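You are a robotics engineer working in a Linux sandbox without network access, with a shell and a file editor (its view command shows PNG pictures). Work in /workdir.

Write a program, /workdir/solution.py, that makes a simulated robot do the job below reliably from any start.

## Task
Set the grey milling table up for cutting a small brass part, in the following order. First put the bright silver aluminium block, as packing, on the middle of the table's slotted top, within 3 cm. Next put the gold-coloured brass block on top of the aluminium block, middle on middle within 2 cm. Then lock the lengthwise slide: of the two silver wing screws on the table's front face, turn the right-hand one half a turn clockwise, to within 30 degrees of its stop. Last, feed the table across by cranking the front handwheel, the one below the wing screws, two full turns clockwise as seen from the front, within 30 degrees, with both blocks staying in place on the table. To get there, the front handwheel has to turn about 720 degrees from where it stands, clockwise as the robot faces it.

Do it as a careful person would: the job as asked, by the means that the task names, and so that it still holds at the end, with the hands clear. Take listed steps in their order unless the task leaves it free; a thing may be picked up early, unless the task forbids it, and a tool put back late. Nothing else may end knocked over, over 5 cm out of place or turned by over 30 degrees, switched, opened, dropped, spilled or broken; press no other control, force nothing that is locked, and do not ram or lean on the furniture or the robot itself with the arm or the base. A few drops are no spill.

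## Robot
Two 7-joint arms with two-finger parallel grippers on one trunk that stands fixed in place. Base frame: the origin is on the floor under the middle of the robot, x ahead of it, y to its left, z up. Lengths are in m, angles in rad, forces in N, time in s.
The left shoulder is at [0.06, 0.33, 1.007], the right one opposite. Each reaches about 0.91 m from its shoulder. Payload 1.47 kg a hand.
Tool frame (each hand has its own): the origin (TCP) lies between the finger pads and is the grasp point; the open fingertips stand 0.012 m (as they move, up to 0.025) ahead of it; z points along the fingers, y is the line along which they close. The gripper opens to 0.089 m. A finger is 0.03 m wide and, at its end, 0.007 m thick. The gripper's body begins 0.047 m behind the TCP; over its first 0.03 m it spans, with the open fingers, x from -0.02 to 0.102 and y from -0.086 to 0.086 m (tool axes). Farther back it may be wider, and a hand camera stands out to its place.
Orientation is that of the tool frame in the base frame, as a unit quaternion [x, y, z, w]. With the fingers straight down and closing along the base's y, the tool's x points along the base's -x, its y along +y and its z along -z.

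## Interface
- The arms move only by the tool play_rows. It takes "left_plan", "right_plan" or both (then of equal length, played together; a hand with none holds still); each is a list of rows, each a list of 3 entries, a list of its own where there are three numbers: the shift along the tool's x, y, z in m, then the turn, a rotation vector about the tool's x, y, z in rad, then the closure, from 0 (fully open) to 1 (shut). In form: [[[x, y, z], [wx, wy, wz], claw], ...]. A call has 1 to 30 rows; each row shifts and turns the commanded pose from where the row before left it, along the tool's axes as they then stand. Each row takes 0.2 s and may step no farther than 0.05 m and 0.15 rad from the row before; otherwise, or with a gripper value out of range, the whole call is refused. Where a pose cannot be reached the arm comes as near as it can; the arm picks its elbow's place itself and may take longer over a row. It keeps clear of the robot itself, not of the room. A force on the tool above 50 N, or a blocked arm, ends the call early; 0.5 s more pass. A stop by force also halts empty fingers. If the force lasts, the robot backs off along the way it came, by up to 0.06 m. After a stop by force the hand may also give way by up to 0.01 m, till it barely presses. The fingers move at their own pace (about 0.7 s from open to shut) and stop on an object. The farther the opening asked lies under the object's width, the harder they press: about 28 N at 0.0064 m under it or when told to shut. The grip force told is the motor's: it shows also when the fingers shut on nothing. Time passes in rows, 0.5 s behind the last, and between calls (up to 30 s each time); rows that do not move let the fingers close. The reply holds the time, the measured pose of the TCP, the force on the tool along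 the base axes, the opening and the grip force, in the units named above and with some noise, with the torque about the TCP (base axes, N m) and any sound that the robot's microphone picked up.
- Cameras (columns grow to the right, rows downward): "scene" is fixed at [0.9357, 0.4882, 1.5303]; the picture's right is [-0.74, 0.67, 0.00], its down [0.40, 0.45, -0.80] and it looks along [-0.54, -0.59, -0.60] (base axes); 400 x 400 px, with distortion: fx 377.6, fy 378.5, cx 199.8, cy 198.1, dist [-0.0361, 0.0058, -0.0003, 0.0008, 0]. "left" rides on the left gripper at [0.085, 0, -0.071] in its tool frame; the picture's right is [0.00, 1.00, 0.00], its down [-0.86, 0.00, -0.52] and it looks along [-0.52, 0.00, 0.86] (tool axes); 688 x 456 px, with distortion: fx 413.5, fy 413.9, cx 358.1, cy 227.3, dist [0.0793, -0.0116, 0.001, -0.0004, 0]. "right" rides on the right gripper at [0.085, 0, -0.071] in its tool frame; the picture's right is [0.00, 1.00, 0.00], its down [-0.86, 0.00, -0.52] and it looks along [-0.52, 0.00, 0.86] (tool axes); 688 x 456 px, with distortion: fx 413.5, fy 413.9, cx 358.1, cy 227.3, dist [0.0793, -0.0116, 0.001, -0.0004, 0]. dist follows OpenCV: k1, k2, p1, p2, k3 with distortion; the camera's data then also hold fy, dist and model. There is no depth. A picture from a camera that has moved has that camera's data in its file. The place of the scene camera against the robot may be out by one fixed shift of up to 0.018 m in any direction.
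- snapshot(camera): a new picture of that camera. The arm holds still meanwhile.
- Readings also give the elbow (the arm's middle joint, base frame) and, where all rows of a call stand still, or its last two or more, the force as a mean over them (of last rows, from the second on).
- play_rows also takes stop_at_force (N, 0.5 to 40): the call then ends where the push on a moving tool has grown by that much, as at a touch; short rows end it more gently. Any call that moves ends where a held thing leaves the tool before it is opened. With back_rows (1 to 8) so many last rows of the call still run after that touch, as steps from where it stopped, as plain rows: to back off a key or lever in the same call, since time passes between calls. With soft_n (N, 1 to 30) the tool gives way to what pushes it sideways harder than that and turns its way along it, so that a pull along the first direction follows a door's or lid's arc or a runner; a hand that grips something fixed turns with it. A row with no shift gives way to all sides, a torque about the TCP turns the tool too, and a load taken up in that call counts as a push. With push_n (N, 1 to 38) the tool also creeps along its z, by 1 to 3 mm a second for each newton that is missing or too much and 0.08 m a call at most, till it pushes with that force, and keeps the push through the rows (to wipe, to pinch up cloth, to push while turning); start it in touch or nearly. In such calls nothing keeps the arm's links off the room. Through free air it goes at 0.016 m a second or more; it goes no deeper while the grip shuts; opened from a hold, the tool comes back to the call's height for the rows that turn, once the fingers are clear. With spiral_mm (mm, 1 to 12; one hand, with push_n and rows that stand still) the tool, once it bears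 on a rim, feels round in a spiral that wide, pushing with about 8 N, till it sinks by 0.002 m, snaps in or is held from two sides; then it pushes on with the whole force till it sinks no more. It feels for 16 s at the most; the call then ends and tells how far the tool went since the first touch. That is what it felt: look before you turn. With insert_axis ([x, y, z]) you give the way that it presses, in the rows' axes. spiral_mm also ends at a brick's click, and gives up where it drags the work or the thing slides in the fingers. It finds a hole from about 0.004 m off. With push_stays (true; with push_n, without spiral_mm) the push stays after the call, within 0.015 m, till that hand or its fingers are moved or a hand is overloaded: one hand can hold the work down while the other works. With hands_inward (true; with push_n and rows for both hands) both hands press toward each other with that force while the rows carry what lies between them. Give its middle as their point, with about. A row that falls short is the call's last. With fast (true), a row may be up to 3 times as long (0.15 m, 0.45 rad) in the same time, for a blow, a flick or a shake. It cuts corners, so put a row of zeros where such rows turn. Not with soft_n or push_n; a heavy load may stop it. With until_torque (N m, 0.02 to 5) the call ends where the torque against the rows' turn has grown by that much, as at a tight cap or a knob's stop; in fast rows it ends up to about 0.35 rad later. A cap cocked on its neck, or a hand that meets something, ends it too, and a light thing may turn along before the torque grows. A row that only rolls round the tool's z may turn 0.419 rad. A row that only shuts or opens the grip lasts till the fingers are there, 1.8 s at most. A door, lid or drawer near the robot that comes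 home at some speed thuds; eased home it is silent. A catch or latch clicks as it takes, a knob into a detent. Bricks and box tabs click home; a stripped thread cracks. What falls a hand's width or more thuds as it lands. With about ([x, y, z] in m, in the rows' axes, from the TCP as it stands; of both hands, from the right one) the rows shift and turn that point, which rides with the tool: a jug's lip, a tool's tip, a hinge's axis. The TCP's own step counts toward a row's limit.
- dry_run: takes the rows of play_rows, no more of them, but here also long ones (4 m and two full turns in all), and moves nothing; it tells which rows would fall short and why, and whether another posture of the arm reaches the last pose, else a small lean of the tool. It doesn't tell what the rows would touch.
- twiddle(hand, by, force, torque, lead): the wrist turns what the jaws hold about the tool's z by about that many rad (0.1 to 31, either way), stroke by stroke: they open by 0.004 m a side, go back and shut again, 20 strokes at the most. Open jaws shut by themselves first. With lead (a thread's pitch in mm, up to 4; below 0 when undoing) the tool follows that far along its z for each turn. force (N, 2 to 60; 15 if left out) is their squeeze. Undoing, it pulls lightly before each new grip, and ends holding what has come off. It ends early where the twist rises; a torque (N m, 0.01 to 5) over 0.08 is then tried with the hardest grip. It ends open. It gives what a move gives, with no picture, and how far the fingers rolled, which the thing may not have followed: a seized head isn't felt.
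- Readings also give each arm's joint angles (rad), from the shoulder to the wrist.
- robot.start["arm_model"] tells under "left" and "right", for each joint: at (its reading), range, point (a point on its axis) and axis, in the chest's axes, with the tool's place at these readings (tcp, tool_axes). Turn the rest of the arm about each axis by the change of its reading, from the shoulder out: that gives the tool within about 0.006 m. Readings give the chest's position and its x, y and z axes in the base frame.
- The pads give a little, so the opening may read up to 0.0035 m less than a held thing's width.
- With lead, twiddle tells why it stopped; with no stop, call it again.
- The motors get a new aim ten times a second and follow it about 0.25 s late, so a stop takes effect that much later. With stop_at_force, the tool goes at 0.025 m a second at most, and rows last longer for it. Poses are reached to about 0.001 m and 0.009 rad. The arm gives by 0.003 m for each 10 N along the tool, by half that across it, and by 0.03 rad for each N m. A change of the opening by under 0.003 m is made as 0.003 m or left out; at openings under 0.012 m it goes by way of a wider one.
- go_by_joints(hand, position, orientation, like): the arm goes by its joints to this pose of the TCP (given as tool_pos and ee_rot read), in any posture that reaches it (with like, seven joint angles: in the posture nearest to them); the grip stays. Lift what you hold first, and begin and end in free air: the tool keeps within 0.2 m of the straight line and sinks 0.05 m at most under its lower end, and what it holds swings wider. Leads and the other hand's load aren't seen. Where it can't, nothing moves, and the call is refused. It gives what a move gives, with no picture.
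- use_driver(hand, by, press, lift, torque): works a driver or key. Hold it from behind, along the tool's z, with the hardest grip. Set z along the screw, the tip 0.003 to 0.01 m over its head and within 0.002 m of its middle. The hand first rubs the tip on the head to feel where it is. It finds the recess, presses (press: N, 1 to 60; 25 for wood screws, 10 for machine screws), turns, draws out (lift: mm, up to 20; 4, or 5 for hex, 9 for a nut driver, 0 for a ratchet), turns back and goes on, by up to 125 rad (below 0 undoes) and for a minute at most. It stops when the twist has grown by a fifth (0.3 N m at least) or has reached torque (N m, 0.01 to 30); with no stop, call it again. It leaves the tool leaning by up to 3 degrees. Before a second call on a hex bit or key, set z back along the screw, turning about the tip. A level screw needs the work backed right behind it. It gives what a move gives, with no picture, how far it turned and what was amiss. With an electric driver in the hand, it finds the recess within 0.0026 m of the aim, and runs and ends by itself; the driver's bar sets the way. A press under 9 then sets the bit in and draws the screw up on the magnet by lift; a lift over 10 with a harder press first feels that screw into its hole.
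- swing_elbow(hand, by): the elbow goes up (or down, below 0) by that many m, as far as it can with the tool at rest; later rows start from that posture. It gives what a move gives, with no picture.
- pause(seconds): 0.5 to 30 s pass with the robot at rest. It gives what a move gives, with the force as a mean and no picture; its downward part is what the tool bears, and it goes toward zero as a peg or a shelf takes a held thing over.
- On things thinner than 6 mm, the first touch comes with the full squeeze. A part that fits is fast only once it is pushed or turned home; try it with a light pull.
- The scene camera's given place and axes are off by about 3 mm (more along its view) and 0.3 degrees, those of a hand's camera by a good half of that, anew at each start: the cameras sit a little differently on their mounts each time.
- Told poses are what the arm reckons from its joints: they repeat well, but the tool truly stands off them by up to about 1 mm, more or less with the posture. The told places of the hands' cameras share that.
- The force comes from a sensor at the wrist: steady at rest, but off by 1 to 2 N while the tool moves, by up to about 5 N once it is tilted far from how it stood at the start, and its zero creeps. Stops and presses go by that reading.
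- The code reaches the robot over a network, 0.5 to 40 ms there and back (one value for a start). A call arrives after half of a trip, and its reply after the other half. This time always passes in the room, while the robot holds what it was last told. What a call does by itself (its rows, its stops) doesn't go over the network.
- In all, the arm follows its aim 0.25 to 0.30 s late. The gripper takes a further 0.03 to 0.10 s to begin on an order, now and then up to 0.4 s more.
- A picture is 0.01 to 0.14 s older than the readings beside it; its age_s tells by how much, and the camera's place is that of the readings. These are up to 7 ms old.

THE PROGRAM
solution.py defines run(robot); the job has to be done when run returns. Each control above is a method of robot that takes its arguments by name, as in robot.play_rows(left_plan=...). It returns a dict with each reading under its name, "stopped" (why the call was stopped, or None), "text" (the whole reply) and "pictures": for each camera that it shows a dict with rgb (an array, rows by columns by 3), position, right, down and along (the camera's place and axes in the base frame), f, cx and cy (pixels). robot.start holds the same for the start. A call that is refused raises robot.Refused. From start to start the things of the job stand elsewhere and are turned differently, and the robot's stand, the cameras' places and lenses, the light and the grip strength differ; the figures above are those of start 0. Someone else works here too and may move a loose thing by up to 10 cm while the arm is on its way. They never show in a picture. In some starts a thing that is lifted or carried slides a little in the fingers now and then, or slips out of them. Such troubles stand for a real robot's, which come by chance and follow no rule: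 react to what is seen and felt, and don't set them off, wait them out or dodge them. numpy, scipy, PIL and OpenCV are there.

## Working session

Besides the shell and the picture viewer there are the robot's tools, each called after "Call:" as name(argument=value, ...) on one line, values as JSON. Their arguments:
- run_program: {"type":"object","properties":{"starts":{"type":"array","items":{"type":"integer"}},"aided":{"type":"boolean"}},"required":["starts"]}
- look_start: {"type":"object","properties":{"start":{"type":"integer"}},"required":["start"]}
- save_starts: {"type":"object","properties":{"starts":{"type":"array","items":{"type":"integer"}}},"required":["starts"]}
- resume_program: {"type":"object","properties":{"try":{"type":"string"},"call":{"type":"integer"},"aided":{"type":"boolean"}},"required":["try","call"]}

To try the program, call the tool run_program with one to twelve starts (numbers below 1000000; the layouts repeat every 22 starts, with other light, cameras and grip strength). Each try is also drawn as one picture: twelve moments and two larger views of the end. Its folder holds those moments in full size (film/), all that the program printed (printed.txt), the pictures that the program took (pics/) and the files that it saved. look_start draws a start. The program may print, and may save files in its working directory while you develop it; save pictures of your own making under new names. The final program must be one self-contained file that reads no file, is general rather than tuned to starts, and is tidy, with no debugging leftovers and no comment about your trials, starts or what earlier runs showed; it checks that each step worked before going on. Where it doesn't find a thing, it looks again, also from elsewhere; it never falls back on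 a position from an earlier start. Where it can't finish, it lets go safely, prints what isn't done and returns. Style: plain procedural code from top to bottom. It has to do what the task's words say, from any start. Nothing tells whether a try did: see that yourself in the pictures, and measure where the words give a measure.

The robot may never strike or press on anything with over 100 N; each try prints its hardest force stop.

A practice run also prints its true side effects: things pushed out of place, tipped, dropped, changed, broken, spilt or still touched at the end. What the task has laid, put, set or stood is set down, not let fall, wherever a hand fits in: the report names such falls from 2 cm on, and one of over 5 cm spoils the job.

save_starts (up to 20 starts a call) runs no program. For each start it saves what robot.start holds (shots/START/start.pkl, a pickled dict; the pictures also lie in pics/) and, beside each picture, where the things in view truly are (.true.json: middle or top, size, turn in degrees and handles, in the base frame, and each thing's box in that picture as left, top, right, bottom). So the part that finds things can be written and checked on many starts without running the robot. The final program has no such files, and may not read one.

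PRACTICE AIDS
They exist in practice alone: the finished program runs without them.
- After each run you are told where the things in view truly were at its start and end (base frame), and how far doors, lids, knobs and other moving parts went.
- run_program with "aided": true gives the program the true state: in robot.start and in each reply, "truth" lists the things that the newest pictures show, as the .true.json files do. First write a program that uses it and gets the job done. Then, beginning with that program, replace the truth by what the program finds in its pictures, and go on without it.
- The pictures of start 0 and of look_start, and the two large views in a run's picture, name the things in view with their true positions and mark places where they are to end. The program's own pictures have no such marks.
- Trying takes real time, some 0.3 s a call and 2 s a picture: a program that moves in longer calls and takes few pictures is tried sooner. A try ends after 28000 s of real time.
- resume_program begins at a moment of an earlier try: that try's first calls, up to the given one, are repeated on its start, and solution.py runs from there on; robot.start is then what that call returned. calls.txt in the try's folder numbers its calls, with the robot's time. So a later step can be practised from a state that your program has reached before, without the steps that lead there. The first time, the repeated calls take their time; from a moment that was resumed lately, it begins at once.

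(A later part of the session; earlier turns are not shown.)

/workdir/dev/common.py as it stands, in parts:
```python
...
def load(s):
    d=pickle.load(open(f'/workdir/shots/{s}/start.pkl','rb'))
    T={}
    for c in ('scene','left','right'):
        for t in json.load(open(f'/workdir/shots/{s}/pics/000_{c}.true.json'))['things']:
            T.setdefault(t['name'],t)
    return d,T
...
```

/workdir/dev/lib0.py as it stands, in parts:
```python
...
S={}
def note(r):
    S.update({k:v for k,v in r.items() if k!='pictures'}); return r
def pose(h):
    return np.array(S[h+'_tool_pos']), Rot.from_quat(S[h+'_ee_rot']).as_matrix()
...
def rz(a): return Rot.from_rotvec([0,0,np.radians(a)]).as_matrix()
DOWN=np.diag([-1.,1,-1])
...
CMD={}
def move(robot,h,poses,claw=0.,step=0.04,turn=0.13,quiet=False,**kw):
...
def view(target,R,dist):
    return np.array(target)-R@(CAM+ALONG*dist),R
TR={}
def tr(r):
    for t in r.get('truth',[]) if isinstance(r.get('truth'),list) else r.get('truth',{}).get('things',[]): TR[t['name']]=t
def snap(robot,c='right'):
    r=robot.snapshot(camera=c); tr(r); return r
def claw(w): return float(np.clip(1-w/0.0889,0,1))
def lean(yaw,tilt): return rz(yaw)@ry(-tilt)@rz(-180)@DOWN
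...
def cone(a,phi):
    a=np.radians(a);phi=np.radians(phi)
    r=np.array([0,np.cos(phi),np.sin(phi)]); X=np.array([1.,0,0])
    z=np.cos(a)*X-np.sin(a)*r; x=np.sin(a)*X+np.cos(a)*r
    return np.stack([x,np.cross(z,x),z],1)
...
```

```bash
cd /workdir; tail -52 runs/009_start0/printed.txt | cut -c1-300
```

```text
left err mm [-0.3  0.3  0.5] deg [-0.3 -0.1  0.2] q [-1.33, -0.8, 1.88, 1.87, -0.59, 0.64, 0.86] F [1.1, 2.5, 1.7] w 0.0115 t 130.8
  dev [-0.3  0.3  0.5] [-0.3 -0.1  0.2] phi 135 Taxis -0.153 Ftool [ 0.9 -3.5  1.2] w 0.0115 28.1 q [-1.33, -0.8, 1.88, 1.87, -0.59, 0.64, 0.86]
left err mm [-0.5  0.6  0.4] deg [-0.7 -0.1  0. ] q [-1.33, -0.83, 1.9, 1.85, -0.6, 0.67, 0.82] F [-1.2, 3.7, 2.4] w 0.0115 t 132.8
  dev [-0.5  0.6  0.4] [-0.7 -0.  -0.1] phi 140 Taxis -0.288 Ftool [-1.  -4.4 -0.7] w 0.0115 28.0 q [-1.33, -0.83, 1.9, 1.84, -0.6, 0.68, 0.82]
left err mm [-0.3  0.6  0.3] deg [-0.6  0.1 -0.2] q [-1.34, -0.86, 1.9, 1.82, -0.62, 0.71, 0.78] F [1.8, 3.3, 0.7] w 0.0115 t 134.9
  dev [-0.3  0.6  0.3] [-0.5  0.1 -0.3] phi 145 Taxis -0.393 Ftool [-0.4 -2.8  2.1] w 0.0115 28.0 q [-1.34, -0.86, 1.9, 1.82, -0.62, 0.71, 0.78]
left err mm [-0.4  0.3  0.6] deg [-0.8  0.   0. ] q [-1.35, -0.9, 1.92, 1.8, -0.63, 0.75, 0.74] F [-1.1, 4.8, 2.7] w 0.0115 t 137.0
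  dev [-0.4  0.3  0.6] [-0.7  0.1 -0.1] phi 150 Taxis -0.417 Ftool [-2.3 -4.9  0.4] w 0.0115 27.5 q [-1.35, -0.9, 1.92, 1.8, -0.63, 0.75, 0.74]
left err mm [-0.4  0.4  0.7] deg [-0.8 -0.   0. ] q [-1.35, -0.93, 1.92, 1.78, -0.65, 0.79, 0.7] F [-2.0, 4.4, 3.4] w 0.0115 t 139.0
  dev [-0.4  0.4  0.7] [-0.8  0.  -0.1] phi 155 Taxis -0.507 Ftool [-2.3 -4.9  0. ] w 0.0115 27.6 q [-1.35, -0.93, 1.92, 1.78, -0.65, 0.79, 0.7]
left err mm [-0.7  0.1  1.2] deg [-0.9 -0.   0.1] q [-1.36, -0.97, 1.93, 1.75, -0.66, 0.83, 0.66] F [-1.7, 3.9, 2.7] w 0.0123 t 141.1
  dev [-0.7  0.1  1.2] [-0.7 -0.1  0.2] phi 160 Taxis -0.518 Ftool [-2.3 -4.3  0.1] w 0.0123 27.8 q [-1.36, -0.97, 1.93, 1.75, -0.66, 0.83, 0.66]
left err mm [-0.4  0.3  1.3] deg [-1.1 -0.1  0. ] q [-1.37, -0.99, 1.95, 1.74, -0.7, 0.86, 0.63] F [-2.0, 3.9, 4.7] w 0.0133 t 143.1
  dev [-0.4  0.3  1.3] [-1.  -0.1  0.1] phi 165 Taxis -0.501 Ftool [-2.7 -5.8  0.2] w 0.0133 27.8 q [-1.37, -0.99, 1.95, 1.74, -0.7, 0.86, 0.63]
left err mm [-0.6  0.4  1.6] deg [-0.8 -0.  -0. ] q [-1.37, -1.03, 1.95, 1.72, -0.73, 0.88, 0.59] F [-1.7, 4.1, 4.2] w 0.0133 t 145.1
  dev [-0.6  0.4  1.6] [-0.8 -0.  -0. ] phi 170 Taxis -0.598 Ftool [-2.9 -5.5  0.4] w 0.0133 27.8 q [-1.37, -1.03, 1.95, 1.72, -0.73, 0.88, 0.59]
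left err mm [-0.2  0.2  1.7] deg [-0.9 -0.2  0.2] q [-1.37, -1.06, 1.95, 1.71, -0.74, 0.91, 0.55] F [-2.0, 4.6, 4.0] w 0.0133 t 147.2
  dev [-0.2  0.1  1.7] [-0.9 -0.2  0.2] phi 175 Taxis -0.640 Ftool [-4.4 -4.8  0.7] w 0.0133 27.8 q [-1.37, -1.06, 1.95, 1.71, -0.74, 0.91, 0.55]
left err mm [-0.4 -0.1  1.7] deg [-1.3 -0.2  0.1] q [-1.37, -1.1, 1.95, 1.7, -0.77, 0.93, 0.52] F [1.0, 3.3, 3.7] w 0.0133 t 149.2
  dev [-0.4 -0.1  1.7] [-1.3 -0.2  0.1] phi 180 Taxis -0.737 Ftool [-1.2 -4.2  2.5] w 0.0133 27.7 q [-1.37, -1.1, 1.95, 1.7, -0.77, 0.93, 0.52]
left err mm [-0.3 -1.8  2. ] deg [-1.6 -0.1 -0. ] q [-1.37, -1.13, 1.96, 1.7, -0.79, 0.94, 0.48] F [2.7, 0.3, 3.7] w 0.014 t 151.2
  dev [-0.3 -1.8  2. ] [-1.5 -0.2  0.1] phi 185 Taxis -0.814 Ftool [ 1.1 -4.3  2.4] w 0.014 28.2 q [-1.37, -1.13, 1.96, 1.7, -0.79, 0.94, 0.48]
left err mm [-0.2 -3.6  2.2] deg [-1.6 -0.2 -0.1] q [-1.37, -1.16, 1.96, 1.69, -0.82, 0.96, 0.45] F [2.8, -1.7, 3.7] w 0.0147 t 153.3
t: 153.3
left_tool_pos: [0.5953, -0.0097, 0.9805]
left_ee_rot: [-0.579, 0.349, -0.304, 0.672]
left_contact_force: [2.8, -1.7, 3.7]
left_ft_torque: [-0.77, -0.04, -0.02]
left_gripper_width: 0.0147
left_grip_force: 28.0
left_joint angles: [-1.372, -1.161, 1.955, 1.689, -0.819, 0.958, 0.45]
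left_elbow: [0.0529, 0.0489, 1.1059]
right_tool_pos: [0.399, -0.3497, 1.1506]
right_ee_rot: [0.91, 0.16, 0.378, -0.066]
right_contact_force: [0.2, -0.8, -0.4]
right_ft_torque: [0.1, -0.02, 0.08]
right_gripper_width: 0.0889
right_grip_force: 0.0
right_joint angles: [0.557, -1.194, -0.496, 2.573, -0.415, 0.916, -0.066]
right_elbow: [-0.144, -0.486, 1.1581]
left joints allow a turn about the tool's z of: [3.665, -3.316]
chest position: [0.0001, -0.0, 1.007]
chest axes: [[1.0, 0.0, 0.0], [0.0, 1.0, 0.0001], [0.0, -0.0001, 1.0]]
  dev [-0.2 -3.6  2.2] [-1.5 -0.2 -0.1] phi 190 Taxis -0.811 Ftool [ 2.7 -4.5  1.5] w 0.0147 28.2 q [-1.37, -1.16, 1.96, 1.69, -0.82, 0.96, 0.45]
left err mm [-0.7 -5.6  2. ] deg [-1.4 -0.2 -0.7] q [-1.36, -1.19, 1.95, 1.7, -0.86, 0.96, 0.42] F [3.2, -4.2, 5.0] w 0.0157 t 155.3
  dev [-0.7 -5.6  1.9] [-1.3 -0.3 -0.7] phi 195 Taxis -0.780 Ftool [ 4.4 -6.8  1. ] w 0.0157 27.6 q [-1.36, -1.2, 1.95, 1.7, -0.86, 0.96, 0.42]
left err mm [-3.1 -7.3  4.2] deg [-0.5 -0.4 -0.7] q [-1.36, -1.08, 1.96, 1.7, -0.77, 0.92, 0.54] F [-4.0, -2.9, 8.0] w 0.0056 t 158.3
  dev [-3.1 -7.2  4.3] [-0.5 -0.4 -0.7] phi 195 Taxis -0.246 Ftool [ 0.6 -8.3 -5.3] w 0.0056 27.7 q [-1.36, -1.08, 1.96, 1.7, -0.77, 0.92, 0.54]
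left err mm [-3.1 -7.3  4.3] deg [-0.7 -0.7 -0.5] q [-1.36, -1.08, 1.95, 1.7, -0.76, 0.92, 0.55] F [-0.5, 0.9, -0.5] w 0.014 t 161.6
  dev [-3.1 -7.3  4.4] [-0.7 -0.7 -0.5] phi 195 Taxis 0.017 Ftool [-0.8 -0.  -0.2] w 0.014 0.1 q [-1.36, -1.08, 1.95, 1.7, -0.76, 0.92, 0.55]
left err mm [-1.1  0.  -0.6] deg [-0.2 -0.1 -0. ] q [-1.3, -1.07, 1.97, 1.71, -0.73, 0.99, 0.52] F [-0.4, 1.4, -0.4] w 0.014 t 163.7
  dev [-1.1 -0.5 -0.5] [-0.2 -0.1 -0. ] phi 195 Taxis -0.023 Ftool [-1.  -0.3  0.2] w 0.014 0.1 q [-1.3, -1.07, 1.97, 1.7, -0.73, 1.0, 0.52]
```

```bash
cd /workdir; python - <<'E'
import sys; sys.path.insert(0,'dev')
from common import *
for s in range(24):
    d,T=load(s)
    print(s,T['right wing screw']['pivot'],'al',T['aluminium block']['centre'][:2],T['aluminium block']['yaw'],'br',T['brass block']['centre'][:2],T['brass block']['yaw'],'L',d['left_tool_pos'],'R',d['right_tool_pos'],np.round(d['chest position'],3).tolist())
print(d.keys()); print(d['arm_model']['left'])
E
```

```text
0 [0.629, 0.009, 0.981] al [0.514, -0.139] -71.0 br [0.491, -0.071] -90.0 L [0.3612, 0.1522, 1.2579] R [0.3625, -0.1475, 1.1889] [0.0, 0.0, 1.007]
1 [0.629, 0.009, 0.981] al [0.512, -0.165] 113.0 br [0.494, -0.051] -90.0 L [0.3529, 0.169, 1.242] R [0.3633, -0.1461, 1.2522] [0.0, 0.0, 1.007]
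2 [0.629, 0.059, 0.981] al [0.498, -0.114] 104.0 br [0.49, -0.004] -90.0 L [0.3542, 0.1677, 1.2587] R [0.3717, -0.1229, 1.2095] [-0.0, -0.0, 1.007]
3 [0.629, 0.009, 0.981] al [0.51, -0.15] -90.0 br [0.504, -0.046] -90.0 L [0.2815, 0.1535, 1.282] R [0.2961, -0.122, 1.2794] [-0.0, 0.0, 1.007]
4 [0.629, -0.041, 0.981] al [0.51, -0.2] -90.0 br [0.493, -0.115] -90.0 L [0.3804, 0.0925, 1.2214] R [0.295, -0.1253, 1.2866] [-0.0, 0.0, 1.007]
5 [0.679, 0.009, 0.981] al [0.56, -0.15] -90.0 br [0.577, -0.04] -90.0 L [0.3513, 0.1723, 1.2415] R [0.3673, -0.1352, 1.2002] [0.0, 0.0, 1.007]
6 [0.629, -0.041, 0.981] al [0.529, -0.206] -162.0 br [0.51, -0.11] -90.0 L [0.3096, 0.08, 1.2785] R [0.3573, -0.1594, 1.1847] [0.0, -0.0, 1.007]
7 [0.629, 0.059, 0.981] al [0.504, -0.087] -101.0 br [0.524, -0.015] -90.0 L [0.3349, 0.202, 1.228] R [0.3789, -0.0977, 1.2199] [-0.0, 0.0, 1.007]
8 [0.629, -0.041, 0.981] al [0.496, -0.211] -5.0 br [0.51, -0.11] -90.0 L [0.3087, 0.086, 1.249] R [0.3386, -0.1958, 1.2157] [-0.0, 0.0, 1.007]
9 [0.629, 0.009, 0.981] al [0.501, -0.148] -170.0 br [0.51, -0.06] -90.0 L [0.3595, 0.1574, 1.2274] R [0.2921, -0.1328, 1.2668] [-0.0, -0.0, 1.007]
10 [0.629, -0.041, 0.981] al [0.529, -0.217] 72.0 br [0.51, -0.11] -90.0 L [0.3726, 0.1188, 1.2029] R [0.354, -0.1672, 1.2629] [-0.0, 0.0, 1.007]
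11 [0.629, 0.059, 0.981] al [0.524, -0.115] -55.0 br [0.537, -0.028] -90.0 L [0.3604, 0.1538, 1.2386] R [0.3685, -0.1314, 1.2433] [-0.0, 0.0, 1.007]
12 [0.679, 0.009, 0.981] al [0.592, -0.17] -114.0 br [0.579, -0.046] -90.0 L [0.3657, 0.1388, 1.1882] R [0.3598, -0.1545, 1.2072] [0.0, 0.0, 1.007]
13 [0.629, 0.009, 0.981] al [0.526, -0.162] -162.0 br [0.502, -0.055] -90.0 L [0.3732, 0.1178, 1.2117] R [0.361, -0.1504, 1.2364] [0.0, 0.0, 1.007]
14 [0.629, 0.009, 0.981] al [0.506, -0.167] 156.0 br [0.51, -0.06] -90.0 L [0.3696, 0.1289, 1.1875] R [0.3689, -0.1312, 1.2291] [0.0, -0.0, 1.007]
15 [0.629, 0.009, 0.981] al [0.51, -0.15] -90.0 br [0.532, -0.069] -90.0 L [0.3704, 0.125, 1.2322] R [0.2921, -0.1318, 1.2665] [-0.0, 0.0, 1.007]
16 [0.629, 0.059, 0.981] al [0.498, -0.082] -145.0 br [0.495, -0.017] -90.0 L [0.3535, 0.1685, 1.1912] R [0.3784, -0.1012, 1.2144] [-0.0, 0.0, 1.007]
17 [0.679, 0.059, 0.981] al [0.551, -0.098] -60.0 br [0.554, -0.021] -90.0 L [0.2806, 0.1538, 1.2805] R [0.3738, -0.1169, 1.2157] [-0.0, 0.0, 1.007]
18 [0.629, -0.041, 0.981] al [0.509, -0.212] -115.0 br [0.526, -0.107] -90.0 L [0.3771, 0.1053, 1.2071] R [0.3579, -0.1582, 1.2404] [-0.0, -0.0, 1.007]
19 [0.629, 0.059, 0.981] al [0.51, -0.1] -90.0 br [0.503, -0.014] -90.0 L [0.3415, 0.1913, 1.2681] R [0.3634, -0.1463, 1.1883] [-0.0, 0.0, 1.007]
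20 [0.629, 0.009, 0.981] al [0.551, -0.168] -10.0 br [0.533, -0.067] -90.0 L [0.37, 0.1284, 1.2364] R [0.3595, -0.1555, 1.2488] [0.0, -0.0, 1.007]
21 [0.629, -0.041, 0.981] al [0.536, -0.183] -123.0 br [0.524, -0.108] -90.0 L [0.2941, 0.1269, 1.2693] R [0.3385, -0.1958, 1.1984] [-0.0, -0.0, 1.007]
22 [0.629, 0.009, 0.981] al [0.514, -0.139] -71.0 br [0.491, -0.071] -90.0 L [0.3593, 0.1558, 1.2346] R [0.3075, -0.0894, 1.2476] [-0.0, -0.0, 1.007]
23 [0.629, 0.009, 0.981] al [0.512, -0.165] 113.0 br [0.494, -0.051] -90.0 L [0.2967, 0.1207, 1.2722] R [0.3612, -0.1497, 1.1884] [0.0, 0.0, 1.007]
dict_keys(['stopped', 'text', 't', 'left_tool_pos', 'left_ee_rot', 'left_contact_force', 'left_ft_torque', 'left_gripper_width', 'left_grip_force', 'left_joint angles', 'left_elbow', 'right_tool_pos', 'right_ee_rot', 'right_contact_force', 'right_ft_torque', 'right_gripper_width', 'right_grip_force', 'right_joint angles', 'right_elbow', 'chest position', 'chest axes', 'pictures', 'arm_model'])
{'at': [0.76411, -0.30037, -0.02723, 1.42873, -0.0089, 2.01341, -2.40768], 'range': [[-3.05433, 3.05433], [-2.02458, 2.05949], [-3.05433, 3.05433], [-0.05236, 3.15905], [-3.05433, 3.05433], [-1.65806, 3.10669], [-3.05433, 3.05433]], 'point': [[0.06, 0.33, 0.0], [0.06, 0.33, 0.0], [-0.0026, 0.39, 0.2799], [0.0346, 0.3563, 0.2954], [0.2402, 0.1717, 0.5121], [0.2402, 0.1717, 0.5121], [0.2966, 0.1208, 0.415]], 'axis': [[0.0, 0.0, -1.0], [0.6918, 0.722, 0.0], [0.2137, -0.2048, -0.9552], [0.6728, 0.7398, -0.0081], [-0.6709, 0.6055, -0.4281], [0.67, 0.7424, -0.0001], [0.0003, -0.0002, 1.0]], 'slides': [False, False, False, False, False, False, False], 'tcp': [0.2966, 0.1208, 0.2652], 'tool_axes': [[-1.0, 0.0003, 0.0003], [0.0003, 1.0, 0.0002], [-0.0003, 0.0002, -1.0]]}
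```

```bash
cd /workdir; cat dev/lib0.py > solution.py; cat >> solution.py <<'E'
def run(robot):
    note(robot.start); tr(robot.start)
    H='left'
    move(robot,'right',[([0.30,-0.40,1.25],DOWN)],1.); print('GRIP',S['right_grip_force'])
    move(robot,H,[([0.36,0.3,1.22],rz(90)@DOWN),([0.45,0.15,1.15],lean(0,40))],claw(0.05))
    s=np.array(TR['right wing screw']['pivot'])
    def at(a,phi,depth,rad):
        R=cone(a,phi); f=np.radians(phi)
        return s+[depth,rad*np.cos(f),rad*np.sin(f)]-R[:,2]*0.025,R
    def st(tag):
        p,R=pose(H)
        print(' ',tag,'now',TR['right wing screw']['now'],'T',S[H+'_ft_torque'],'Ftool',np.round(R.T@S[H+'_contact_force'],1),'w',S[H+'_gripper_width'],S[H+'_grip_force'],'elbow',S[H+'_elbow'])
    move(robot,H,[view(s+[-0.01,0.04,0],lean(0,40),0.30)],claw(0.085)); snap(robot,H)
    move(robot,H,[view(s+[-0.05,0.02,-0.02],lean(0,78),0.22)],claw(0.085)); snap(robot,H)
    move(robot,H,[view(s+[-0.02,0.02,0],cone(40,135),0.20)],claw(0.085)); snap(robot,H)
    a,depth,rad=42,-0.016,0.0
    p,R=at(a,78,depth,rad)
    move(robot,H,[(p-R[:,2]*0.04,R)],claw(0.044)); snap(robot,H)
    move(robot,H,[(p,R)],claw(0.044),step=0.01); st('in')
    move(robot,H,[(p,R)]*3,1.); st('shut')
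    move(robot,H,[at(a,f,depth,rad) for f in range(83,129,5)],1.); snap(robot,H); st('turned')
    move(robot,H,[CMD[H]]*2,claw(0.040)); st('open')
    p,R=CMD[H]; move(robot,H,[(p-R[:,2]*0.04,R)],claw(0.040),step=0.015); snap(robot,H); st('out')
    a,depth,rad=36,-0.013,0.001
    p,R=at(a,80,depth,rad)
    move(robot,H,[(p-R[:,2]*0.04,R)],claw(0.033)); snap(robot,H)
    move(robot,H,[(p,R)],claw(0.033),step=0.01); st('in')
    move(robot,H,[(p,R)]*3,1.); snap(robot,H); st('shut')
    move(robot,H,[at(a,f,depth,rad) for f in range(85,141,5)],1.); st('140')
    move(robot,H,[at(a,f,depth,rad) for f in range(143,183,3)]+[at(a,182,depth,rad)],1.); snap(robot,H); st('182')
    move(robot,H,[at(a,f,depth,rad) for f in range(178,165,-4)],1.); st('back')
    move(robot,H,[CMD[H]]*2,claw(0.017)); st('open')
    p,R=CMD[H]; move(robot,H,[(p-R[:,2]*0.04,R)],claw(0.017),step=0.015); snap(robot,H); st('out')
    move(robot,H,[view(s+[-0.02,0.02,0],cone(40,135),0.20)],claw(0.05))
    move(robot,H,[view(s+[-0.05,0.02,-0.02],lean(0,78),0.22)],claw(0.085)); snap(robot,H)
    c=np.array(TR['front handwheel']['pivot']); g=np.array(TR['front handwheel grip']['pivot'])
    rad=np.hypot(*(g-c)[1:]); a0=np.arctan2(*(g-c)[[2,1]])
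    R=lean(0,48)
    def cr(a): return c+[-0.079,rad*np.cos(a),rad*np.sin(a)]-R[:,2]*0.008,R
    p,_=cr(a0)
    move(robot,H,[(p-R[:,2]*0.06+[0,0,0.04],R),(p-R[:,2]*0.06,R)],claw(0.036)); snap(robot,H)
    move(robot,H,[(p,R)],claw(0.036),step=0.015)
    move(robot,H,[(p,R)]*3,1.); st('crank')
    for k in range(4):
        move(robot,H,[cr(a0+np.radians(180*k+10*(i+1))) for i in range(18)],1.); st('crank')
    move(robot,H,[CMD[H]]*2,claw(0.036))
    move(robot,H,[(p-R[:,2]*0.08,R)],claw(0.036)); snap(robot,H)
    move(robot,H,[view(s+[-0.05,0.02,-0.02],lean(0,78),0.22)],claw(0.085)); snap(robot,H)
E
```

```text
(no output)
```

Call:
run_program(starts=[4,17], aided=true)

```text
start 4: the program ran to its end; ended at 72 s after 45 calls; force stops 0; side effects: none; picture: runs/010_start4/film.png
truly, at the start (base frame, m): aluminium block middle [0.51, -0.2, 0.895], turned -90.0 degrees; slotted table top top [0.715, -0.003, 1.012], turned -90.0 degrees; brass block middle [0.493, -0.115, 0.892], turned -90.0 degrees; right wing screw middle [0.613, -0.041, 0.981], turned to 0.0 degrees (shut 0.0, open 180.0); front handwheel middle [0.547, 0.011, 0.946], turned to -0.1 degrees (shut 0.0, open 360.0); front handwheel grip middle [0.504, 0.042, 0.934], turned to 0.0 degrees (shut 0.0, open 360.0); left wing screw middle [0.614, 0.05, 0.981], turned to 0.0 degrees (shut 0.0, open 180.0); slotted table middle [0.715, -0.011, 0.995], slid to -0.0 (shut -0.095, open 0.115); saddle middle [0.714, 0.005, 0.966], slid to -0.0 (shut -0.025, open 0.075); long board middle [0.637, -0.046, 0.897], turned -90.0 degrees; cross slide table middle [0.693, 0.005, 0.94], turned -90.0 degrees; nylon offcut middle [0.531, 0.342, 0.881], turned -65.0 degrees
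truly, at the end (base frame, m): aluminium block middle [0.51, -0.2, 0.895], turned -90.0 degrees; slotted table top top [0.721, -0.003, 1.012], turned -90.0 degrees; brass block middle [0.493, -0.115, 0.892], turned -90.0 degrees; right wing screw middle [0.62, -0.041, 0.981], turned to 154.2 degrees (shut 0.0, open 180.0); front handwheel middle [0.547, 0.011, 0.946], turned to 719.5 degrees (shut 0.0, open 360.0); front handwheel grip middle [0.504, 0.041, 0.934], turned to 710.8 degrees (shut 0.0, open 360.0); left wing screw middle [0.619, 0.05, 0.981], turned to 0.0 degrees (shut 0.0, open 180.0); long board middle [0.637, -0.046, 0.897], turned -90.0 degrees; cross slide table middle [0.693, 0.005, 0.94], turned -90.0 degrees; slotted table middle [0.721, -0.012, 0.995], slid to -0.0 (shut -0.095, open 0.115); saddle middle [0.72, 0.005, 0.966], slid to 0.006 (shut -0.025, open 0.075); mitred board middle [0.726, 0.032, 0.897], turned -90.0 degrees; steel bush middle [0.51, -0.31, 0.895], turned -90.0 degrees; narrow bench drawer middle [0.65, 0.102, 0.773], slid to 0.0 (shut 0.0, open 0.3); wide bench drawer middle [0.641, -0.218, 0.768], slid to 0.0 (shut 0.0, open 0.3); end handwheel middle [0.721, -0.278, 0.989], turned to 0.1 degrees (shut 0.0, open 360.0)
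truly, parts that move: right wing screw turns from 0 (shut) to 180 (open) degrees: 0 at the start, 0 to 154.2 on the way, 154.2 at the end; front handwheel turns from 0 (shut) to 360 (open) degrees: -0.1 at the start, -1.3 to 719.5 on the way, 719.5 at the end; front handwheel grip turns from 0 (shut) to 360 (open) degrees: 0 at the start, -2.2 to 718.4 on the way, 710.8 at the end; left wing screw turns from 0 (shut) to 180 (open) degrees: 0 at the start, 0 to 0 on the way, 0 at the end; slotted table slides from -95 (shut) to 115 (open) mm: -0 at the start, -0 to -0 on the way, -0 at the end; saddle slides from -25 (shut) to 75 (open) mm: -0 at the start, -0 to 6 on the way, 6 at the end; long bolt's clamp plate slides from 0 (shut) to 76 (open) mm: 31.5 at the start, 31.5 to 32.7 on the way, 32.7 at the end; end handwheel turns from 0 (shut) to 360 (open) degrees: 0 at the start, 0 to 0.1 on the way, 0.1 at the end
95, 1.5, -0.52, 0.97, 0.48] F [-0.2, -0.1, 0.2] w 0.0165 t 41.3
  open now 154.1 T [-0.01, 0.03, 0.0] Ftool [ 0.  -0.2 -0.2] w 0.0165 0.1 elbow [0.0681, 0.0528, 1.115]
left err mm [-0.1 -1.4  1.1] deg [0.3 0.1 0. ] q [-1.36, -1.13, 1.96, 1.48, -0.5, 1.06, 0.46] F [-0.2, -0.1, 0.0] w 0.0165 t 42.5
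  out now 154.2 T [0.01, 0.0, -0.03] Ftool [-0.   0.  -0.2] w 0.0165 0.0 elbow [0.0522, 0.0519, 1.113]
left err mm [-0.1 -1.2  0.8] deg [ 0.3 -0.  -0.3] q [-1.28, -0.86, 1.9, 1.58, -0.34, 0.98, 0.65] F [-0.1, 0.1, 0.2] w 0.0497 t 44.3
left err mm [ 0.1 -1.1  2.9] deg [ 0.1  0.1 -0.3] q [-0.7, -1.22, 1.46, 2.49, -0.28, -0.04, 1.53] F [-0.2, -0.2, 0.5] w 0.0845 t 46.4
left err mm [-0.4 -0.9  1.9] deg [0.4 0.1 0. ] q [-0.35, -0.57, 1.09, 2.56, -0.34, 0.26, 1.13] F [0.0, 0.0, 0.5] w 0.0356 t 48.4
left err mm [ 0.  -1.2  1.8] deg [0.4 0.1 0. ] q [-0.78, -0.53, 1.42, 2.5, -0.43, 0.09, 1.21] F [0.2, 0.3, 0.0] w 0.0356 t 50.0
left err mm [0.3 0.1 1.6] deg [0.4 0.1 0. ] q [-0.78, -0.53, 1.42, 2.5, -0.42, 0.09, 1.21] F [-0.4, 2.7, 0.2] w 0.0159 t 51.6
  crank now 154.2 T [0.01, 0.06, 0.13] Ftool [-0.1 -2.7 -0.4] w 0.0159 23.0 elbow [-0.0049, 0.193, 1.2629]
left err mm [ 0.  -0.5  1.3] deg [ 0.4 -0.1  0.3] q [-0.84, -0.51, 1.56, 2.31, -0.42, 0.27, 1.25] F [0.0, 2.9, 1.3] w 0.0159 t 55.8
  crank now 154.2 T [0.02, 0.05, 0.1] Ftool [ 1.  -2.9 -0.8] w 0.0159 23.1 elbow [0.004, 0.1901, 1.2628]
left err mm [-0.1 -0.4  0.6] deg [ 0.3  0.5 -0.1] q [-0.78, -0.52, 1.42, 2.5, -0.44, 0.09, 1.22] F [1.3, 1.7, -4.3] w 0.0159 t 59.9
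  crank now 154.2 T [0.02, 0.16, -0.06] Ftool [-2.3 -1.7  3.9] w 0.0159 23.2 elbow [-0.0031, 0.1939, 1.264]
left err mm [-0.1  0.1  3.4] deg [0.3 0.1 0.2] q [-0.83, -0.5, 1.55, 2.31, -0.44, 0.27, 1.26] F [-1.2, 3.9, 0.7] w 0.0159 t 64.1
  crank now 154.2 T [0.01, 0.05, 0.04] Ftool [-0.3 -3.9 -1.3] w 0.0159 22.6 elbow [0.005, 0.192, 1.2649]
left err mm [0.  0.1 1.7] deg [0.4 0.5 0. ] q [-0.78, -0.52, 1.41, 2.5, -0.46, 0.1, 1.23] F [0.6, 2.6, -4.2] w 0.0159 t 68.4
  crank now 154.2 T [0.02, 0.21, -0.04] Ftool [-2.7 -2.6  3.3] w 0.0159 23.2 elbow [-0.0021, 0.1959, 1.2661]
left err mm [ 0.  -1.4  1.8] deg [ 0.2 -0.2 -0.1] q [-0.78, -0.53, 1.42, 2.5, -0.46, 0.09, 1.24] F [-0.2, 0.0, 0.3] w 0.0356 t 69.5
left err mm [-0.6 -0.6  1.4] deg [ 0.  -0.2 -0.1] q [-0.22, -0.59, 0.99, 2.58, -0.34, 0.31, 1.13] F [0.0, 0.2, 0.1] w 0.0356 t 70.7
left err mm [ 0.4 -1.2  1.7] deg [ 0.1  0.  -0.2] q [-0.71, -1.22, 1.45, 2.49, -0.33, -0.04, 1.58] F [0.0, -0.2, 0.3] w 0.0848 t 72.3

start 17: the program ran to its end; ended at 73 s after 45 calls; force stops 0; side effects: none; picture: runs/010_start17/film.png
truly, at the start (base frame, m): aluminium block middle [0.551, -0.098, 0.895], turned -60.0 degrees; slotted table top top [0.765, 0.097, 1.012], turned -90.0 degrees; brass block middle [0.554, -0.021, 0.892], turned -90.0 degrees; right wing screw middle [0.664, 0.059, 0.981], turned to 0.0 degrees (shut 0.0, open 180.0); front handwheel middle [0.597, 0.111, 0.946], turned to -0.1 degrees (shut 0.0, open 360.0); steel bush middle [0.56, -0.21, 0.895], turned -90.0 degrees; front handwheel grip middle [0.554, 0.142, 0.934], turned to 0.0 degrees (shut 0.0, open 360.0)
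truly, at the end (base frame, m): aluminium block middle [0.551, -0.098, 0.895], turned -60.0 degrees; slotted table top top [0.771, 0.097, 1.012], turned -90.0 degrees; brass block middle [0.554, -0.021, 0.892], turned -90.0 degrees; right wing screw middle [0.67, 0.059, 0.981], turned to 163.2 degrees (shut 0.0, open 180.0); front handwheel middle [0.597, 0.111, 0.946], turned to 720.8 degrees (shut 0.0, open 360.0); front handwheel grip middle [0.554, 0.142, 0.934], turned to 720.7 degrees (shut 0.0, open 360.0); left wing screw middle [0.669, 0.15, 0.981], turned to 0.0 degrees (shut 0.0, open 180.0); long board middle [0.688, 0.054, 0.897], turned -90.0 degrees; cross slide table middle [0.743, 0.105, 0.94], turned -90.0 degrees; slotted table middle [0.771, 0.089, 0.995], slid to -0.0 (shut -0.095, open 0.115); saddle middle [0.77, 0.106, 0.966], slid to 0.006 (shut -0.025, open 0.075); mitred board middle [0.775, 0.132, 0.897], turned -90.0 degrees; steel bush middle [0.56, -0.21, 0.895], turned -90.0 degrees; narrow bench drawer middle [0.7, 0.202, 0.773], slid to 0.0 (shut 0.0, open 0.3); wide bench drawer middle [0.691, -0.118, 0.768], slid to 0.0 (shut 0.0, open 0.3); end handwheel middle [0.771, -0.178, 0.989], turned to 0.0 degrees (shut 0.0, open 360.0)
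truly, parts that move: right wing screw turns from 0 (shut) to 180 (open) degrees: 0 at the start, 0 to 163.2 on the way, 163.2 at the end; front handwheel turns from 0 (shut) to 360 (open) degrees: -0.1 at the start, -0.3 to 720.8 on the way, 720.8 at the end; front handwheel grip turns from 0 (shut) to 360 (open) degrees: 0 at the start, -0.1 to 721.1 on the way, 720.7 at the end; left wing screw turns from 0 (shut) to 180 (open) degrees: 0 at the start, 0 to 0 on the way, 0 at the end; slotted table slides from -95 (shut) to 115 (open) mm: -0 at the start, -0 to -0 on the way, -0 at the end; saddle slides from -25 (shut) to 75 (open) mm: -0 at the start, -0 to 6 on the way, 6 at the end; long bolt's clamp plate slides from 0 (shut) to 76 (open) mm: 31.5 at the start, 31.5 to 31.5 on the way, 31.5 at the end; end handwheel turns from 0 (shut) to 360 (open) degrees: 0 at the start, 0 to 0 on the way, 0 at the end
72, 0.57] F [0.0, 0.0, -0.5] w 0.0173 t 39.9
  open now 163.2 T [0.04, -0.07, -0.01] Ftool [-0.1  0.5  0.1] w 0.0173 0.0 elbow [0.0831, 0.063, 1.1359]
left err mm [-0.7 -1.3  1.8] deg [-0.1  0.1 -0.2] q [-1.38, -1.04, 1.88, 1.77, -0.65, 0.78, 0.56] F [0.2, 0.2, -0.2] w 0.0173 t 41.0
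  out now 163.2 T [0.0, -0.01, -0.01] Ftool [-0.1  0.1  0.3] w 0.0173 0.1 elbow [0.0591, 0.064, 1.1421]
left err mm [-1.5 -2.8  2.1] deg [ 0.1 -0.  -0.1] q [-1.29, -0.73, 1.81, 1.83, -0.49, 0.75, 0.67] F [0.0, -0.2, -0.2] w 0.0504 t 42.6
left err mm [-1.  -1.6  2.5] deg [-0.  -0.1 -0.2] q [-0.93, -1.23, 1.4, 2.65, -0.31, -0.42, 1.48] F [0.3, 0.2, -0.3] w 0.0851 t 44.9
left err mm [-0.5 -1.5  1.8] deg [-0.1  0.1 -0.3] q [-0.33, -0.45, 0.73, 2.65, -0.68, 0.07, 1.12] F [0.2, 0.1, -0.3] w 0.0364 t 46.9
left err mm [-0.2 -1.5  2.3] deg [-0.   0.1 -0.3] q [-1.0, -0.42, 1.3, 2.54, -0.8, -0.11, 1.27] F [0.1, 0.1, 0.0] w 0.0364 t 48.5
left err mm [-0.3 -1.1  2.1] deg [ 0.   0.1 -0.1] q [-1.0, -0.42, 1.3, 2.54, -0.8, -0.11, 1.27] F [0.0, 0.8, -0.2] w 0.016 t 50.0
  crank now 163.2 T [0.0, 0.01, 0.01] Ftool [-0.1 -0.8  0.1] w 0.016 28.1 elbow [0.045, 0.2131, 1.2801]
left err mm [-0.5  0.6  2.9] deg [ 0.  -0.   0.3] q [-0.88, -0.32, 1.33, 2.4, -0.86, 0.13, 1.39] F [-2.2, 4.8, -0.4] w 0.016 t 54.2
  crank now 163.2 T [0.02, -0.02, 0.04] Ftool [-1.8 -4.8 -1.4] w 0.016 27.9 elbow [0.048, 0.2351, 1.2889]
left err mm [-0.4 -1.1  2.1] deg [-0.   0.2 -0.3] q [-1.0, -0.4, 1.29, 2.52, -0.94, -0.1, 1.39] F [1.7, 0.0, -4.0] w 0.016 t 58.3
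  crank now 163.2 T [0.01, 0.08, -0.04] Ftool [-1.8 -0.   3.9] w 0.016 28.1 elbow [0.0488, 0.2178, 1.2831]
left err mm [-0.8  0.6  3.4] deg [ 0.  -0.   0.3] q [-0.84, -0.26, 1.3, 2.38, -1.01, 0.18, 1.49] F [-1.1, 4.6, -0.1] w 0.016 t 62.5
  crank now 163.2 T [0.03, 0.04, 0.11] Ftool [-0.8 -4.6 -0.7] w 0.016 28.4 elbow [0.056, 0.251, 1.2939]
left err mm [-0.4 -1.   2.5] deg [-0.1  0.4 -0.2] q [-1.0, -0.35, 1.26, 2.47, -1.19, -0.05, 1.6] F [1.5, -0.1, -3.6] w 0.016 t 66.7
  crank now 163.2 T [-0.01, 0.13, -0.05] Ftool [-1.6  0.1  3.5] w 0.016 28.1 elbow [0.0549, 0.231, 1.2881]
left err mm [-0.4 -1.1  2.4] deg [ 0.3 -0.  -0.2] q [-1.01, -0.37, 1.27, 2.47, -1.19, -0.06, 1.61] F [0.3, 0.4, -0.3] w 0.0356 t 68.2
left err mm [-0.4 -1.5  2.9] deg [-0.1  0.4 -0.4] q [-0.08, -0.47, 0.5, 2.66, -0.75, 0.18, 1.16] F [0.4, 0.1, -0.4] w 0.0356 t 70.2
left err mm [-0.9 -0.9  2.3] deg [ 0.1  0.1 -0.2] q [-0.93, -1.23, 1.4, 2.65, -0.34, -0.42, 1.5] F [0.4, 0.2, -0.3] w 0.0844 t 73.0
```

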